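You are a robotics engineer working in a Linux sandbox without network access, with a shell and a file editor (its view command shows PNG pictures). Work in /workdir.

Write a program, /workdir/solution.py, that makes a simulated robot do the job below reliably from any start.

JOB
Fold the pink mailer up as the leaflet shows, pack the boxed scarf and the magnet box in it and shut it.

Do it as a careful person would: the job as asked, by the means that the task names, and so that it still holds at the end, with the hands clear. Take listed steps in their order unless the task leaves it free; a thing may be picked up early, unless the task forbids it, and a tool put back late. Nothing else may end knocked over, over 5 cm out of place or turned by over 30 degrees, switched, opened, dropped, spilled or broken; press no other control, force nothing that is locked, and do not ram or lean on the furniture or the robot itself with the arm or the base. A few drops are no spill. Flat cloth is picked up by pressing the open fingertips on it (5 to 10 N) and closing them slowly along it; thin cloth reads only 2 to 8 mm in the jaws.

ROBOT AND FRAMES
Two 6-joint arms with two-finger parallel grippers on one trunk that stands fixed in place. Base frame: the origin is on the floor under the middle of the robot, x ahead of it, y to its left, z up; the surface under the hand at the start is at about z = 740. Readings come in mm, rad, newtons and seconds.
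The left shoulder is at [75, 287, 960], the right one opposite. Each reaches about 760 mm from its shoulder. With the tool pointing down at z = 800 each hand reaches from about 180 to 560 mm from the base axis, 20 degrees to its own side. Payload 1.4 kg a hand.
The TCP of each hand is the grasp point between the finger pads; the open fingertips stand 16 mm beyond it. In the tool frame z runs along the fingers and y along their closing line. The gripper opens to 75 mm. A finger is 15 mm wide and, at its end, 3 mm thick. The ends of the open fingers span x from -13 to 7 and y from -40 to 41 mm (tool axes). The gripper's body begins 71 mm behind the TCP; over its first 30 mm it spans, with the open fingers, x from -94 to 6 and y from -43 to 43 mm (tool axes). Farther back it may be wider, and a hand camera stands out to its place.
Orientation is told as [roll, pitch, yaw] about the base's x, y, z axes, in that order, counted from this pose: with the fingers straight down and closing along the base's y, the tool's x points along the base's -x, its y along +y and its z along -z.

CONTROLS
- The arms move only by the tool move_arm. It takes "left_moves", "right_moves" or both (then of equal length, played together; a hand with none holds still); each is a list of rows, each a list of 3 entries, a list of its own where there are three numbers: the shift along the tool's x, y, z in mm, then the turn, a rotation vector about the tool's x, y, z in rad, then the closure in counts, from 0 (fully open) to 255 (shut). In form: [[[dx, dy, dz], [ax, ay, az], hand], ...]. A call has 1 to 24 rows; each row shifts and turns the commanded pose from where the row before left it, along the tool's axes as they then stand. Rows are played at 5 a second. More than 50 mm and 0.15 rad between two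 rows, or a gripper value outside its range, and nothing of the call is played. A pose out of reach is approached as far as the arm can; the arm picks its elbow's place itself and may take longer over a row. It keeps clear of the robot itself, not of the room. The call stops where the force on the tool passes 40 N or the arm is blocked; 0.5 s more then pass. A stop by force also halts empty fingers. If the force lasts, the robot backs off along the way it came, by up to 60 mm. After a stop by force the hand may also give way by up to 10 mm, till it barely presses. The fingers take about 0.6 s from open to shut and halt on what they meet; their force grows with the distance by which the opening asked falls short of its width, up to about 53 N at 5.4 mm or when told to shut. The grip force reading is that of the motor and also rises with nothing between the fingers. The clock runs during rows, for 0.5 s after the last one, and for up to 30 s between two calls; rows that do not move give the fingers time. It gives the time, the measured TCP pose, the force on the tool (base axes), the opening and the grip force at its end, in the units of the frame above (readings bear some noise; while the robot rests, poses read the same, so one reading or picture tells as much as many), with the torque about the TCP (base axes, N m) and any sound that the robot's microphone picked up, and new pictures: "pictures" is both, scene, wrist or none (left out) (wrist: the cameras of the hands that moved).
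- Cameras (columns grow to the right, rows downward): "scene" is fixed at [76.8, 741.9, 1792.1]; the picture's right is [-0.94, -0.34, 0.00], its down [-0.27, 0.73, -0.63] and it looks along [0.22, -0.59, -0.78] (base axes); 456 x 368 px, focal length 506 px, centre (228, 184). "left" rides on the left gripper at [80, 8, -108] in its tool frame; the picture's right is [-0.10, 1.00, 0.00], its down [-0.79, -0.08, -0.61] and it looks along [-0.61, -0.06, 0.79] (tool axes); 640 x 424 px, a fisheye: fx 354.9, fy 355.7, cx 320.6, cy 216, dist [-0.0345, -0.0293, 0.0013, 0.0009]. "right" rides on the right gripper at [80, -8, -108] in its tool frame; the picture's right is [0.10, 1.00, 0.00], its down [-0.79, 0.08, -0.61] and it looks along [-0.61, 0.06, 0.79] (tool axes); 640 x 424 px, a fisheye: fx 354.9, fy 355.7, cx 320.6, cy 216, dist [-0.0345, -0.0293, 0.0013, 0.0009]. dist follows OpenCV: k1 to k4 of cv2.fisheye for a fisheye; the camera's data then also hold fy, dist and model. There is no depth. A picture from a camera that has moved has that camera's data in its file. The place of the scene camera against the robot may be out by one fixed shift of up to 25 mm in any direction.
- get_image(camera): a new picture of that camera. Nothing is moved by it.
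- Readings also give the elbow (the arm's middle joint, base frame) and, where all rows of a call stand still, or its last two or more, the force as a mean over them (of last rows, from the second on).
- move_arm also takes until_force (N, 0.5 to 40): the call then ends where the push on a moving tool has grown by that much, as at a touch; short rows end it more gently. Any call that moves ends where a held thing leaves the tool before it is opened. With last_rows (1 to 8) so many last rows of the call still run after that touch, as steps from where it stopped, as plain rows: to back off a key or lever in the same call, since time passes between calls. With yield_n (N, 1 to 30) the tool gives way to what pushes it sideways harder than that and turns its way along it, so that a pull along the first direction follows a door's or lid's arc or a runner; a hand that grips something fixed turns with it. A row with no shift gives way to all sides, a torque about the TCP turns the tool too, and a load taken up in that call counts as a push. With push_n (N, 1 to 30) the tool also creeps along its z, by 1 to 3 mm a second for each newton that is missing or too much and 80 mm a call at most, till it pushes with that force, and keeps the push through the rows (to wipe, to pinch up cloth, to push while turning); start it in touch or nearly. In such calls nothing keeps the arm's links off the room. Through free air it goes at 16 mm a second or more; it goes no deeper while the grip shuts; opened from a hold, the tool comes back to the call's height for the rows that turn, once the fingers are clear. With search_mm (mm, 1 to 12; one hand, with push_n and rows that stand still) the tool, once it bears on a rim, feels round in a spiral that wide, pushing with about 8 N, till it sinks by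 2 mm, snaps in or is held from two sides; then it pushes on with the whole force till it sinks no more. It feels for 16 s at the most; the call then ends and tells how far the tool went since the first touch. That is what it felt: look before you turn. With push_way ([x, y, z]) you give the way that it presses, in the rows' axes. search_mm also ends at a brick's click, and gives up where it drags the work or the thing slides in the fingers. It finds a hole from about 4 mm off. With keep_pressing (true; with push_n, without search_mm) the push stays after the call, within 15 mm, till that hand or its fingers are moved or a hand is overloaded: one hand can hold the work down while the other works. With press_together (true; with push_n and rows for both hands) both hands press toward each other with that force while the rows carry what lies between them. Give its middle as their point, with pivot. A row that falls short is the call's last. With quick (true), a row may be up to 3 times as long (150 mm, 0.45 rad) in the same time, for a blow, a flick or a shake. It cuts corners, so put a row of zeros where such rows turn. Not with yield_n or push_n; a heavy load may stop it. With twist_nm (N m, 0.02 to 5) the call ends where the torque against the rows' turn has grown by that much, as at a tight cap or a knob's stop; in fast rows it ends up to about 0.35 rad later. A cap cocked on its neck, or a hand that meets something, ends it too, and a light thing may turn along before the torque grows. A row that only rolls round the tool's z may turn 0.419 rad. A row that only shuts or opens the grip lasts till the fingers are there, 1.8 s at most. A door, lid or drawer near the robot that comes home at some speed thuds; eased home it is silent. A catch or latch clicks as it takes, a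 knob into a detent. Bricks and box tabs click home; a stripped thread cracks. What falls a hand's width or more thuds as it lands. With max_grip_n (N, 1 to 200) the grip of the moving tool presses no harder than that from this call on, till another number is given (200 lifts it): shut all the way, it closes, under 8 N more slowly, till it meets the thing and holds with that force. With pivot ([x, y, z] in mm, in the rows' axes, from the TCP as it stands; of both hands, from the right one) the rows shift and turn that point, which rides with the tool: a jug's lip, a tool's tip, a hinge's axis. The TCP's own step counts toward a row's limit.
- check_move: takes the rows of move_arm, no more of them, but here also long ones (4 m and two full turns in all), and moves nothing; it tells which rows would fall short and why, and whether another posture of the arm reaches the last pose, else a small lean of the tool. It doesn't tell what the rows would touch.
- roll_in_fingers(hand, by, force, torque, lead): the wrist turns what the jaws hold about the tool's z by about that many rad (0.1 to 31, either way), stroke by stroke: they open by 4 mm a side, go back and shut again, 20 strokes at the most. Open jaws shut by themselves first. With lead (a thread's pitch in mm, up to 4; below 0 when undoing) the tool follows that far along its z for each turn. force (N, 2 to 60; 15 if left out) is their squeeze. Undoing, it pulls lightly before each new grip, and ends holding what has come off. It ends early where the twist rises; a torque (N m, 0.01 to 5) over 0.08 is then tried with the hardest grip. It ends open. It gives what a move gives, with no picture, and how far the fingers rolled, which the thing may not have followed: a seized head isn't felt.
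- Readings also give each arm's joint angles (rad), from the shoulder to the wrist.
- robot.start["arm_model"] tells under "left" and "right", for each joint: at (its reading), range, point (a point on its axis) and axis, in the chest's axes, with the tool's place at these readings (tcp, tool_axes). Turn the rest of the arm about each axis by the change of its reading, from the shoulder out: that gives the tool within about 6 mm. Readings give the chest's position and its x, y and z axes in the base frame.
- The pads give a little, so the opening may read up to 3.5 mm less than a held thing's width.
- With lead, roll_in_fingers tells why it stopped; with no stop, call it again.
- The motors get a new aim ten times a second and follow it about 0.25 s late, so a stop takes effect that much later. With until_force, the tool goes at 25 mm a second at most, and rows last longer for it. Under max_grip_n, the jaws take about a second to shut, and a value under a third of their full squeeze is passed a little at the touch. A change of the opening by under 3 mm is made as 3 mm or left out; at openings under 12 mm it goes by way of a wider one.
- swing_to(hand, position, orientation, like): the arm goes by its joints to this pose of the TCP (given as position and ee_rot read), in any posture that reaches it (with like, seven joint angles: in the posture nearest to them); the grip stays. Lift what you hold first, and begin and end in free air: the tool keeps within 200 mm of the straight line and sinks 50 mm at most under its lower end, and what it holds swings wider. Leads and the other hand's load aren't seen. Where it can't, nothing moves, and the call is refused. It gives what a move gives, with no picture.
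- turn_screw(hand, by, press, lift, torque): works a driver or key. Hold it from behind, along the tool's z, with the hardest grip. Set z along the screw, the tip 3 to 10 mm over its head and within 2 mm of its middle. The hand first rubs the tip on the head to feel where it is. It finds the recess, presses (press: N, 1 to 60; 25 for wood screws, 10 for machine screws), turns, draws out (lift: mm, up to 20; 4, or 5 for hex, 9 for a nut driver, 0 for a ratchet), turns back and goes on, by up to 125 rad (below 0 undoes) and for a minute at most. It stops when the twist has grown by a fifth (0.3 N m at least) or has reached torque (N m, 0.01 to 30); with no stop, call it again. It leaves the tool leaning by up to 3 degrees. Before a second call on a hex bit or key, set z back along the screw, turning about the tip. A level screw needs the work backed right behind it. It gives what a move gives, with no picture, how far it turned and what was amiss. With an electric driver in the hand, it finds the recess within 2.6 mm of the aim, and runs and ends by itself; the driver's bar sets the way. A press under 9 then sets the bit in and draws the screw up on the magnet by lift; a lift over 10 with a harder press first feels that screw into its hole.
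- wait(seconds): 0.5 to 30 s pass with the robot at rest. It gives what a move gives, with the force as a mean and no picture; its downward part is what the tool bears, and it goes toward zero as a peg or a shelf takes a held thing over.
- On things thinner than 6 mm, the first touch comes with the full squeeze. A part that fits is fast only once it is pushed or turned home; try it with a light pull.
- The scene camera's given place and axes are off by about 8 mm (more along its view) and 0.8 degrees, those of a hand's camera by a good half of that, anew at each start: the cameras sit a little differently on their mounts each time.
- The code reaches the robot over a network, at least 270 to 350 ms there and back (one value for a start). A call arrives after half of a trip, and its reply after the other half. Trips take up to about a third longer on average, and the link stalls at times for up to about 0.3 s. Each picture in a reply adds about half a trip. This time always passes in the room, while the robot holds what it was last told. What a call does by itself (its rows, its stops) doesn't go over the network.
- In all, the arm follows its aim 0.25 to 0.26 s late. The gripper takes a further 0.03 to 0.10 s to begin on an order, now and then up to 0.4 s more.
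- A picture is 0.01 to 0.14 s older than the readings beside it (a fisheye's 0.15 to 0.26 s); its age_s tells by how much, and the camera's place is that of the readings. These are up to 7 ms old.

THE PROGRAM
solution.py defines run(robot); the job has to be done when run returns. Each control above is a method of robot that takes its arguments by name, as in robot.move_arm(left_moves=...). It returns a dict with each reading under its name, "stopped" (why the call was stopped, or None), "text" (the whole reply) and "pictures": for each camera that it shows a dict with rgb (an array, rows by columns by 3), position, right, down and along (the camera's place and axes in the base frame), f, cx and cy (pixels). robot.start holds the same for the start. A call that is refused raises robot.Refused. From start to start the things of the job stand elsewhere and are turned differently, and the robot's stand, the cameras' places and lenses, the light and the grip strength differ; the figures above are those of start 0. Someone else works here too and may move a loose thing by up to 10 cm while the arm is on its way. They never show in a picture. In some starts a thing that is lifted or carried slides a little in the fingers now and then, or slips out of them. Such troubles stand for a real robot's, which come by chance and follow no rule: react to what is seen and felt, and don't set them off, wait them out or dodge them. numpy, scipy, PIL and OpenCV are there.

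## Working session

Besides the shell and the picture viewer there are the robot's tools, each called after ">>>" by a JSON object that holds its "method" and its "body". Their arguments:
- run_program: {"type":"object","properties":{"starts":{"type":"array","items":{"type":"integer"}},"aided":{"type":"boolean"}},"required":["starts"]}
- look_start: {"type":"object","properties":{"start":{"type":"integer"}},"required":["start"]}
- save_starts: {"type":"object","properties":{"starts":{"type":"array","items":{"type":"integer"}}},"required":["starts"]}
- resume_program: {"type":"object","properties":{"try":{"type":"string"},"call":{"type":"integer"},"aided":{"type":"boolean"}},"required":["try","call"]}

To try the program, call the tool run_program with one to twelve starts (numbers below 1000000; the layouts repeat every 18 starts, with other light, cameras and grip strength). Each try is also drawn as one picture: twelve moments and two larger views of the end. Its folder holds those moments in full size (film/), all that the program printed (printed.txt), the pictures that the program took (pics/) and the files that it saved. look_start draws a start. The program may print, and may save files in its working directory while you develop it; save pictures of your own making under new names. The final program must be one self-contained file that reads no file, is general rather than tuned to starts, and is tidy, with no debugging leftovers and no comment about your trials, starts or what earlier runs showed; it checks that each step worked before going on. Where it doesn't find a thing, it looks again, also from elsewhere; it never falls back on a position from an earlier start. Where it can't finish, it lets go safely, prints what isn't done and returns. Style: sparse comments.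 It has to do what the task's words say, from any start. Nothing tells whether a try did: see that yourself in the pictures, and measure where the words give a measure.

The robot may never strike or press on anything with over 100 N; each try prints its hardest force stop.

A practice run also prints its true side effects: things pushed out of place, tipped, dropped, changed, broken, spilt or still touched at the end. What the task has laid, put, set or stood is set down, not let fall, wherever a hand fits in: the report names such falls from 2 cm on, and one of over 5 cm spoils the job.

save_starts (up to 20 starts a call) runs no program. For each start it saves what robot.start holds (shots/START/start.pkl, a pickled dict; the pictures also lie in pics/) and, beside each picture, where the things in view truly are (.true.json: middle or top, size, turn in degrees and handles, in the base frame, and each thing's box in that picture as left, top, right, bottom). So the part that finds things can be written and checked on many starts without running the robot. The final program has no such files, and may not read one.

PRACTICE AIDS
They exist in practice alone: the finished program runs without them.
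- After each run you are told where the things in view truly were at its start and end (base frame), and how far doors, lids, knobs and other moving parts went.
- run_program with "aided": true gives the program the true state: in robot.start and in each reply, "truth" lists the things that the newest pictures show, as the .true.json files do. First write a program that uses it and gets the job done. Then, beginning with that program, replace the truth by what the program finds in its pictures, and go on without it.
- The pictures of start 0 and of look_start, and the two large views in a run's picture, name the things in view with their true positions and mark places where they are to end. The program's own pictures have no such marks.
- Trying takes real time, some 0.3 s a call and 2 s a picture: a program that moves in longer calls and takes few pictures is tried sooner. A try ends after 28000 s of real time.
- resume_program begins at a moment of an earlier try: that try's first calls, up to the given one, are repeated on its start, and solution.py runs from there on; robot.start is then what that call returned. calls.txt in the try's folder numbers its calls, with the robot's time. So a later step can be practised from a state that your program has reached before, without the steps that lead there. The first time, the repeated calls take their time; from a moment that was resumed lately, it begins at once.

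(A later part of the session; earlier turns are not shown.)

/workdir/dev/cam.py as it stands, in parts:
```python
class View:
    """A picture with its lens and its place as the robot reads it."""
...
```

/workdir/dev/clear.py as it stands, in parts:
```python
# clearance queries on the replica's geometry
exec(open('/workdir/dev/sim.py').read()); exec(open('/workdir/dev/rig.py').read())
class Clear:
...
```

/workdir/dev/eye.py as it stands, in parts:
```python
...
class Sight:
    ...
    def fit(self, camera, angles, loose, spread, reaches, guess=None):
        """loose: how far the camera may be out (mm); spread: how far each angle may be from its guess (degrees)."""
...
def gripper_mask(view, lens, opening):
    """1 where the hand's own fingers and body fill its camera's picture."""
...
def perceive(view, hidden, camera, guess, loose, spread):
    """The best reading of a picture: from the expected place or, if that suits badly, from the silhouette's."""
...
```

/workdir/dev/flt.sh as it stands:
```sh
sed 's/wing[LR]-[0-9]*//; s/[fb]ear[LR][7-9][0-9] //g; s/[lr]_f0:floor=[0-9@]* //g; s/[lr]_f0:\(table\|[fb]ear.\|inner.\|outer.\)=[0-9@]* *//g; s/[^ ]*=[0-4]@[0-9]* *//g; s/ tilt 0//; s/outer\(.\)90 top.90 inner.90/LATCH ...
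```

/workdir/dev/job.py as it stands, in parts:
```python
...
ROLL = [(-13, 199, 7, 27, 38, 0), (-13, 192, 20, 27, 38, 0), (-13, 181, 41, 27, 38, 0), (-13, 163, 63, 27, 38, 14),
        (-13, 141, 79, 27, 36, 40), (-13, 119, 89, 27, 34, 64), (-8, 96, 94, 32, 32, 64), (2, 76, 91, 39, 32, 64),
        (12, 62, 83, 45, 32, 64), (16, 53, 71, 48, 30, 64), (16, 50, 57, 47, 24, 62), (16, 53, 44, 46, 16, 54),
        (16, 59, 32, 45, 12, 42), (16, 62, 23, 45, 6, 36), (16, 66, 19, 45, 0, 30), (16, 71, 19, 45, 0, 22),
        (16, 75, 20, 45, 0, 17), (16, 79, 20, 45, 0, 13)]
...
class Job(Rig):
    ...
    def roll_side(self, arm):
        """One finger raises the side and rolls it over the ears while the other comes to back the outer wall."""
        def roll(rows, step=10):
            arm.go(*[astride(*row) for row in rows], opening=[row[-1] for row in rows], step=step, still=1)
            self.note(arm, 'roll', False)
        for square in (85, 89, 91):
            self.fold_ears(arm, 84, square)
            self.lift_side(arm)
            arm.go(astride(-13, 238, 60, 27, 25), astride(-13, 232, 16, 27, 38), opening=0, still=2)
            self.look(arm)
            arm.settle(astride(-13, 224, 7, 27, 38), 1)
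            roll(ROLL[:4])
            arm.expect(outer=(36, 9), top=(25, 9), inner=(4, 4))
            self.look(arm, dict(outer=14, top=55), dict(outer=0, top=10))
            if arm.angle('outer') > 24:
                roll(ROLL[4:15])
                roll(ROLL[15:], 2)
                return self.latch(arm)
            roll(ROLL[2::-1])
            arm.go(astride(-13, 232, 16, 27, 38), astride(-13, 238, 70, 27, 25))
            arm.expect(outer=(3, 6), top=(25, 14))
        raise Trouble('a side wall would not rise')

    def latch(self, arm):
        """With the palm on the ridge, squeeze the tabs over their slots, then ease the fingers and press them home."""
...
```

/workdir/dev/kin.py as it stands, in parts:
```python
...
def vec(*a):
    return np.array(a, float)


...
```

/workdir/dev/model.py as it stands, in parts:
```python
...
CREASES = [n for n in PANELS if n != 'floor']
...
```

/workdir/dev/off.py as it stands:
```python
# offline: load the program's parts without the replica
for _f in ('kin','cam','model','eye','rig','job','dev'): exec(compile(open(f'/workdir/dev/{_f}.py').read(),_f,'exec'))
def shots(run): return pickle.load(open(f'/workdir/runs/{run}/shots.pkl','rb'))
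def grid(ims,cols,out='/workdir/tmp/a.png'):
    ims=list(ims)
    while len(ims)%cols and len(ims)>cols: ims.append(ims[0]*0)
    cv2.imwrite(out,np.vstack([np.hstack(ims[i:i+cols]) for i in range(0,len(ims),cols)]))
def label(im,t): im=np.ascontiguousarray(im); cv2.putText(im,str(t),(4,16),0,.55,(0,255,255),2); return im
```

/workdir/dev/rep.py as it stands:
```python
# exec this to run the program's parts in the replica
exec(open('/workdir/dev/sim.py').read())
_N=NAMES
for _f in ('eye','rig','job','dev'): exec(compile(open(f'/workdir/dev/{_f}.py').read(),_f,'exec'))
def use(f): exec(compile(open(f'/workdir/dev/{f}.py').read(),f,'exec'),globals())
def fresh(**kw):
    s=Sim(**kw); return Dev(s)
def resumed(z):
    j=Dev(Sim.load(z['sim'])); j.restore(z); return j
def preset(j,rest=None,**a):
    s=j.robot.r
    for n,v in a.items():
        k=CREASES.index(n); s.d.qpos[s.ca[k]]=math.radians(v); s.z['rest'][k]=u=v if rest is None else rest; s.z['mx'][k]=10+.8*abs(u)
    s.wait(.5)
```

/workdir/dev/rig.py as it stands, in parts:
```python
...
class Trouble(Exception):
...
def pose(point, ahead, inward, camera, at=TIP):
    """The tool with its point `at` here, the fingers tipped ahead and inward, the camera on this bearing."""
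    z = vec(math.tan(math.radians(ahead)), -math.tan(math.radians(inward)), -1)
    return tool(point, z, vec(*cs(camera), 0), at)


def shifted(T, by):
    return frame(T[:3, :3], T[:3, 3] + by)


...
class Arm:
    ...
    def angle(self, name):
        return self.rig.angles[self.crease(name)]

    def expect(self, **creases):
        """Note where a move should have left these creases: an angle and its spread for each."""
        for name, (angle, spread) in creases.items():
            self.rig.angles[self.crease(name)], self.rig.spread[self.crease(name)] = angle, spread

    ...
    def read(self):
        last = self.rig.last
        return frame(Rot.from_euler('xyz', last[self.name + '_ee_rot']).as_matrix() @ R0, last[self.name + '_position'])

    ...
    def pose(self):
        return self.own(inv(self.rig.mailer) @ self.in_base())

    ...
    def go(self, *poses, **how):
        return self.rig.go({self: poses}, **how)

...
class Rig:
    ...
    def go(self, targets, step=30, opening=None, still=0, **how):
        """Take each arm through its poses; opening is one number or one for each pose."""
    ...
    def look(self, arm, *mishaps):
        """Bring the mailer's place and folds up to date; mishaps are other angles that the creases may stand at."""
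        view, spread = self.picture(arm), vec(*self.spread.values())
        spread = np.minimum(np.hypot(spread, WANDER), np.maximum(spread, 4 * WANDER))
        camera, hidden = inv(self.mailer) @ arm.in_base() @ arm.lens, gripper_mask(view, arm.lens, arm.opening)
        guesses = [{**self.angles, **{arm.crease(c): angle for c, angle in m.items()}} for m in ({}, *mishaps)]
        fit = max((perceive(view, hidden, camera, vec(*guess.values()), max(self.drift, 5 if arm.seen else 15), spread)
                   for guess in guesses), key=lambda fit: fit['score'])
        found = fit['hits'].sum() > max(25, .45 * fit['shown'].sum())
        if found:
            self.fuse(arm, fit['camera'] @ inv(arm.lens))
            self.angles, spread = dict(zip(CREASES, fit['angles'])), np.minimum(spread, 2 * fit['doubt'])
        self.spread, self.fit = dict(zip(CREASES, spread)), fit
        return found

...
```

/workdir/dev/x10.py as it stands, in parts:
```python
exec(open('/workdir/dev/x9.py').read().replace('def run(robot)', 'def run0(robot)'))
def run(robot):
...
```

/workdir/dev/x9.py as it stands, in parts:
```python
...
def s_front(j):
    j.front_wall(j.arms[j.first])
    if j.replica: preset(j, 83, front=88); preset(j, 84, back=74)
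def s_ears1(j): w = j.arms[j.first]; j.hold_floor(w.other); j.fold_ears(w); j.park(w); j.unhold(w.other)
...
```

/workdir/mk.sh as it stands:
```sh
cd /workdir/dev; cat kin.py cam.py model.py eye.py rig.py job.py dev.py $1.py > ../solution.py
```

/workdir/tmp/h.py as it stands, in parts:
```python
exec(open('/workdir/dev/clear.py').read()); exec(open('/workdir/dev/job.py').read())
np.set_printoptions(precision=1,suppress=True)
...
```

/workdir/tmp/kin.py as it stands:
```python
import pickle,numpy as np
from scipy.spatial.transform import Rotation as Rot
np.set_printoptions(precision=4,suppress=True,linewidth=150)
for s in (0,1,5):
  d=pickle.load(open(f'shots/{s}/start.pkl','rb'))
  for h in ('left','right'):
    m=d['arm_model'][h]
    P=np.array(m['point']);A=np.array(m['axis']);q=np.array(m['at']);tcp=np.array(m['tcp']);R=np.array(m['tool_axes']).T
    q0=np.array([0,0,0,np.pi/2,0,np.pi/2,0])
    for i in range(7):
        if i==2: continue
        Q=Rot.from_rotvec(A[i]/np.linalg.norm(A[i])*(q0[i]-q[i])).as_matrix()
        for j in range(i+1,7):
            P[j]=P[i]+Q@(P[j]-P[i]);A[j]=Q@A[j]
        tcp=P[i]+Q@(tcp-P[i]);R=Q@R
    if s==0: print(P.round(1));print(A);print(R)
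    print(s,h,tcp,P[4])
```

View /workdir/tmp/a.png

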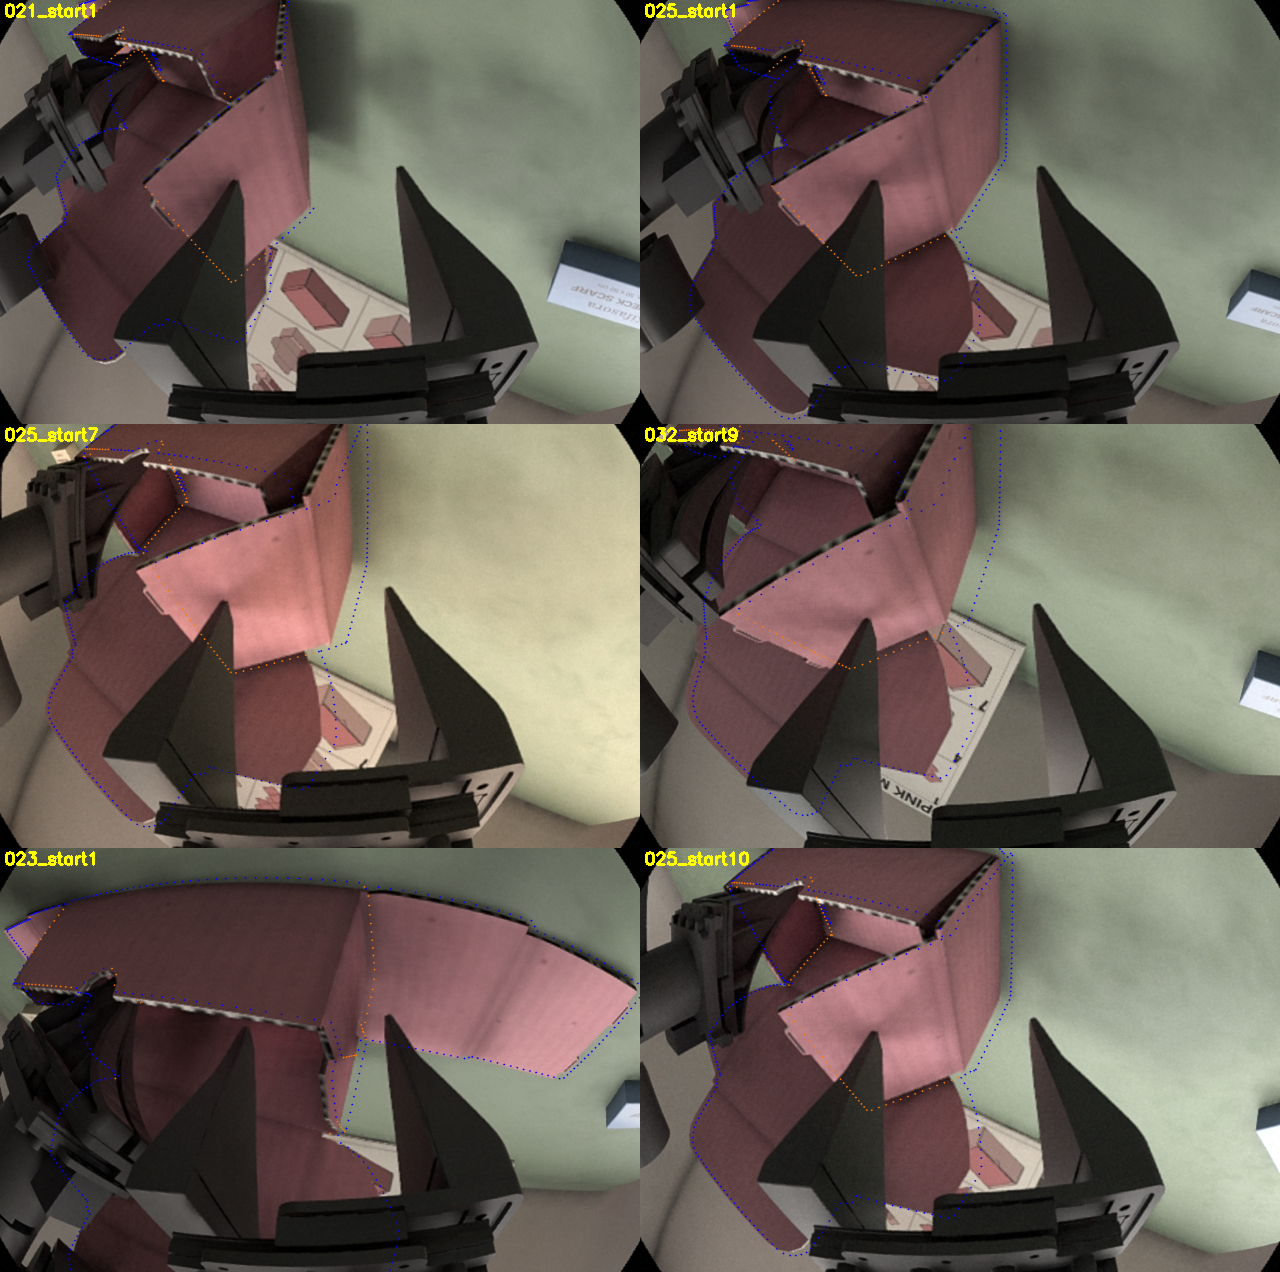

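```bash
cd /workdir && cat > tmp/q.py <<'E'
exec(open('/workdir/dev/off.py').read())
for run,n in (('025_start1',264),('025_start1',291),('025_start7',280),('025_start7',253),('032_start9',212),('034_start9',212),('023_start1',234),('023_start1',290),('025_start10',288),('025_start13',232),('025_start16',281)):
    z=[z for z in shots(run) if z['n']==n and z.get('note')=='roll'][0]; s=z['arm'][0].upper()
    v=View(z['pic']); T={c:z['truth'].get(c,0) for c in CREASES}; hidden=gripper_mask(v,z['lens'],64); out=[]
    for m in (dict(outer=85,top=33),dict(outer=55,top=65),dict(outer=16,top=75),dict(outer=0,top=10)):
        G={**T,'inner'+s:6,**{k+s:a for k,a in m.items()}}; sp={c:3 for c in CREASES}; sp.update({'outer'+s:7,'top'+s:9,'inner'+s:4})
        f=perceive(v,hidden,z['camera'],vec(*G.values()),6,vec(*sp.values())); A=dict(zip(CREASES,f['angles']))
        out.append(f"{f['score']:.0f}:{A['outer'+s]:.0f},{A['top'+s]:.0f} {f['hits'].sum():.0f}/{f['shown'].sum():.0f}")
    print(run,n,T['outer'+s],T['top'+s],out)
E
python tmp/q.py
```

```text
025_start1 264 90.4 27.4 ['28:90,27 50/83', '-17:58,61 25/92', '-49:16,75 32/168', '-68:0,10 32/199']
025_start1 291 84.9 33.0 ['-9:85,33 54/157', '-56:60,71 34/182', '-40:16,75 31/148', '-66:0,10 32/194']
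025_start7 280 74.2 50.2 ['60:74,52 110/190', '-11:59,70 64/181', '-56:20,78 29/168', '-78:0,10 50/259']
025_start7 253 84.8 35.1 ['8:85,36 67/159', '-35:57,65 38/160', '-51:16,75 40/188', '-81:0,10 40/236']
032_start9 212 79.0 43.7 ['24:79,43 68/142', '-47:58,67 15/122', '-57:16,75 24/158', '-39:0,10 10/90']
034_start9 212 75.8 47.7 ['32:75,47 66/123', '-17:54,63 30/106', '-55:16,76 7/109', '-48:0,10 4/92']
023_start1 234 -0.0 2.3 ['-4:85,33 21/63', '-3:55,65 42/112', '2:14,75 43/108', '61:0,-1 94/134']
023_start1 290 1.0 -1.0 ['51:91,33 69/98', '33:55,65 69/122', '48:3,74 79/124', '97:1,-4 124/142']
025_start10 288 83.9 35.9 ['37:84,38 94/185', '-36:58,65 48/181', '-70:16,75 48/242', '-85:0,10 48/268']
025_start13 232 87.7 29.9 ['26:88,29 60/116', '-44:62,75 26/140', '-40:16,75 41/173', '-31:0,10 12/82']
025_start16 281 84.3 36.6 ['12:84,38 70/165', '-31:62,74 47/173', '-42:16,75 48/189', '-60:0,10 48/219']
```

```bash
cd /workdir && python - <<'E'
import re
p='dev/job.py'; s=open(p).read()
a=s.index("            roll(ROLL[:4])"); b=s.index("        raise Trouble('a side wall would not rise')")
s=s[:a]+'''            roll(ROLL[:8])
            arm.expect(outer=(85, 7), top=(33, 9), inner=(6, 4))
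            self.look(arm, dict(outer=55, top=65), dict(outer=16, top=75), dict(outer=0, top=10))
            if arm.angle('outer') > 68:
                roll(ROLL[8:15])
                roll(ROLL[15:], 2)
                return self.latch(arm)
            arm.go(shifted(arm.pose(), (-10, 35, 55)), step=15)
            arm.expect(outer=(arm.angle('outer') * .4, 12), top=(arm.angle('top') * .5, 14), inner=(2, 4))
'''+s[b:]
open(p,'w').write(s)
p='dev/rig.py'; s=open(p).read()
a=s.index("        fit = max((perceive"); b=s.index("        found = fit['hits']")
s=s[:a]+'''        loose = max(self.drift, 5 if arm.seen else 15)
        fit, self.angles = max(((perceive(view, hidden, camera, vec(*guess.values()), loose, spread), guess)
                                for guess in guesses), key=lambda pair: pair[0]['score'])
'''+s[b:]
open(p,'w').write(s)
p='dev/x9.py'; s=open(p).read()
s=s.replace("preset(j, 84, back=74)","preset(j, 83, back=74); preset(j, lid=0)")
open(p,'w').write(s)
E
time SHOW='===|hits|!' python dev/var.py x9 s_back s_shut abcd | sh dev/flt.sh
```

```text
a    hits GAP fing-1_2-fing-1_2=30@72 l_f1:fearL=19@122 r_w2:tuck=5@129 
a === s_ears2 call 173 t 298 front91 back90  bearR90
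a    hits r_f0:front=8@697 
a === s_side1 call 205 t 344 front89 back90  outerR89 topR90 innerR90
a    hits GAP fing-1_2-fing1_2=26@874 GAP fing-1_2-rail=17@878 r_rail:topR=35@900 r_f2:outerR=5@892 r_f2:innerR=8@918
a === s_side2 call 241 t 398 front89 back89 outerL89 topL90 innerL90  outerR89 topR90 innerR90
a    hits r_rail:topR=34@1046 r_f2:innerR=8@1049 GAP fing-1_2-rail=23@928 r_f2:outerR=5@1006 GAP fing1_2-rail=28@934 GAP fing-1_2-w2=40@936 
a === s_seat call 257 t 422 front88 back83 lid-17 LATCHL  LATCHR
a    hits l_rail:topL=21@1110 r_rail:topR=22@1109 GAP w2-w2=30@1161 
a === s_pack call 306 t 491 front86 back83 lid-17 LATCHL  LATCHR
a    hits l_f0:boxed scarf=13@1227 r_f0:magnet box=31@1336
a === s_centre call 327 t 516 front86 back83 lid-17 LATCHL  LATCHR
a    hits GAP fing-1_2-w2=26@1444
a === s_wings call 340 t 536 front86 back89 LATCHL wingL45 LATCHR wingR45
a    hits l_f0:wingL=18@1490 r_f0:wingR=26@1491
a === s_crease call 356 t 559 front85 back86 lid2 LATCHL wingL99 LATCHR wingR99
a    hits l_f0:wingL=8@1579 r_f0:wingR=8@1579 l_f1:lid=7@1579 r_f1:lid=8@1579 
a === s_tuck call 372 t 585 front85 back83 tuck51 LATCHL wingL98 LATCHR wingR99
a    hits r_f0:topR=24@1667 l_f0:tuck=21@1670
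a === s_in call 396 t 624 front81 back86 lid40 tuck65 LATCHL wingL98 LATCHR wingR99
a    hits r_f0:topR=25@1725 l_f0:tuck=8@1743 GAP fing1_2-rail=27@1760 l_f0:lid=12@1776 r_f0:wingR=9@1777 r_f1:wingR=20@1809
a === s_shut call 408 t 642 front81 back89 lid42 tuck65 LATCHL wingL98 LATCHR wingR99
a    hits l_f0:lid=5@1826 l_f0:front=5@1853
b    hits GAP fing1_2-fing1_2=31@81 r_f1:fearR=10@129 
b === s_ears2 call 231 t 376 front91 back91 fearL102 wingL6 
b    hits l_w2:wingL=26@603 l_f0:front=9@812 
b === s_side1 call 264 t 423 front89 back83 outerL89 topL90 innerL90 wingL7 
b    hits GAP fing-1_1-fing-1_2=33@988 GAP fing-1_2-fing-1_2=21@991 GAP rail-fing1_2=23@992 GAP rail-fing-1_2=15@994 l_
b === s_side2 call 305 t 489 front89 back91 outerL89 topL90 innerL90 wingL7 outerR89 topR90 innerR90 
b    hits l_rail:topL=33@1044 l_f2:innerL=9@1216 GAP rail-fing-1_2=18@1047 l_f2:outerL=5@1174 GAP w2-rail=27@1053 GAP w2-fing-1_2=20@1054 
b === s_seat call 320 t 513 front88 back83 lid-18 LATCHL wingL7 LATCHR 
b    hits l_rail:topL=20@1275 r_rail:topR=21@1278 GAP w2-w2=31@1281 
b === s_pack call 371 t 584 front88 back83 lid-18 LATCHL wingL7 LATCHR 
b    hits l_f0:boxed scarf=27@1403 r_f0:magnet box=17@1507
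b === s_centre call 390 t 606 front88 back83 lid-18 LATCHL wingL7 LATCHR 
b === s_wings call 403 t 626 front87 back88 lid5 LATCHL wingL45 LATCHR wingR46
b    hits l_f0:wingL=27@1654 r_f0:wingR=20@1654
b === s_crease call 419 t 649 front87 back86 lid6 LATCHL wingL99 LATCHR wingR99
b    hits l_f0:wingL=5@1733 r_f0:wingR=6@1737 l_f0:lid=5@1739 r_f1:lid=6@1744 
b === s_tuck call 435 t 676 front87 back83 lid6 tuck50 LATCHL wingL98 LATCHR wingR99
b    hits r_f0:topR=23@1847 l_f0:tuck=22@1831
b === s_in call 459 t 715 front81 back91 lid84 tuck92 LATCHL wingL98 LATCHR wingR99
b    hits r_f0:topR=25@1865 l_f0:tuck=6@1924 GAP fing1_2-rail=26@1934 l_f0:lid=12@1941 r_f0:wingR=9@1941
b === s_shut call 471 t 730 front81 back91 lid92 tuck87 LATCHL wingL98 LATCHR wingR99
b    hits l_f0:lid=13@2007
c    hits GAP fing-1_2-fing-1_2=30@78 r_rail:fearR=21@240
c === s_ears2 call 179 t 305 front91 back90  bearR93
c    hits r_f0:front=11@710 
c === s_side1 call 211 t 351 front89 back90  outerR89 topR90 innerR90
c    hits r_f1:innerR=7@904 GAP fing-1_2-fing1_2=25@886 GAP fing-1_2-rail=16@890 r_rail:topR=36@912
c === s_side2 call 247 t 404 front89 back89 outerL89 topL90 innerL90  LATCHR
c    hits r_rail:topR=29@1059 r_f2:innerR=8@1061 GAP fing-1_2-rail=23@940 GAP fing1_2-rail=23@943 GAP fing-1_2-w2=37@947 
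c === s_seat call 263 t 429 front89 back83 lid-16 LATCHL  LATCHR
c    hits l_rail:topL=23@1118 r_rail:topR=28@1121 GAP w2-w2=29@1170 
c === s_pack call 314 t 498 front88 back83 lid-16 LATCHL  LATCHR
c    hits l_f0:boxed scarf=14@1236 r_f0:magnet box=15@1345
c === s_centre call 334 t 521 front88 back83 lid-16 LATCHL  LATCHR
c === s_wings call 347 t 541 front87 back88 lid4 LATCHL wingL45 LATCHR wingR45
c    hits l_f0:wingL=19@1492 r_f0:wingR=23@1492
c === s_crease call 363 t 564 front87 back85 lid5 LATCHL wingL99 LATCHR wingR100
c === s_tuck call 380 t 591 front86 back83 lid5 tuck50 LATCHL wingL99 LATCHR wingR99
c    hits r_f0:topR=25@1687 l_f0:tuck=18@1675
c === s_in call 404 t 630 front81 back91 lid92 tuck87 LATCHL wingL98 LATCHR wingR98
c    hits r_f0:topR=26@1704 l_f0:tuck=7@1746 GAP fing1_2-rail=24@1780 l_f0:lid=13@1780 r_f0:lid=10@1795
c === s_shut call 416 t 645 front81 back91 lid92 tuck87 LATCHL wingL98 LATCHR wingR98
c    hits l_f0:lid=13@1843
d    hits GAP fing1_2-fing1_2=30@78 l_rail:fearL=18@242
d === s_ears2 call 178 t 302 front91 back90 
d    hits l_f0:front=7@705 
d === s_side1 call 210 t 349 front90 back90 outerL89 topL90 innerL90 
d    hits l_f1:innerL=5@899 GAP fing-1_2-fing1_2=27@881 GAP rail-fing1_2=20@884 l_rail:topL=36@907 
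d === s_side2 call 246 t 402 front89 back89 outerL89 topL90 innerL90 outerR89 topR90 innerR90 
d    hits l_rail:topL=36@1053 l_f2:innerL=9@1055 GAP rail-fing1_2=24@934 GAP w2-w2=25@937 GAP rail-fing-1_2=29@940 r_f0
d === s_seat call 262 t 427 front89 back83 lid-17 LATCHL LATCHR 
d    hits l_rail:topL=20@1147 r_rail:topR=23@1117 GAP w2-w2=28@1167 
d === s_pack call 311 t 493 front88 back83 lid-17 LATCHL LATCHR 
d    hits l_f0:boxed scarf=13@1227 r_f0:magnet box=11@1371
d === s_centre call 331 t 517 front88 back83 lid-17 LATCHL LATCHR 
d === s_wings call 344 t 537 front87 back88 lid4 LATCHL wingL45 LATCHR wingR46
d    hits l_f0:wingL=19@1481 r_f0:wingR=22@1481
d === s_crease call 360 t 560 front87 back86 lid5 LATCHL wingL99 LATCHR wingR100
d    hits l_f0:wingL=5@1563 
d === s_tuck call 376 t 586 front87 back84 lid5 tuck50 LATCHL wingL98 LATCHR wingR99
d    hits r_f0:topR=25@1634 l_f0:tuck=19@1661
d === s_in call 400 t 625 front81 back91 lid83 tuck93 LATCHL wingL98 LATCHR wingR100
d    hits r_f0:topR=25@1697 l_f0:tuck=5@1748 GAP fing1_2-rail=26@1760 l_f0:lid=12@1766 r_f0:wingR=11@1766 
d === s_shut call 412 t 640 front81 back91 lid92 tuck87 LATCHL wingL98 LATCHR wingR99
d    hits l_f0:lid=13@1831
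real	4m32.291s
user	8m17.527s
sys	0m0.328s
```

```bash
cd /workdir && sh mk.sh x9 && python -c "import ast;ast.parse(open('solution.py').read())"
```

```text
(no output)
```

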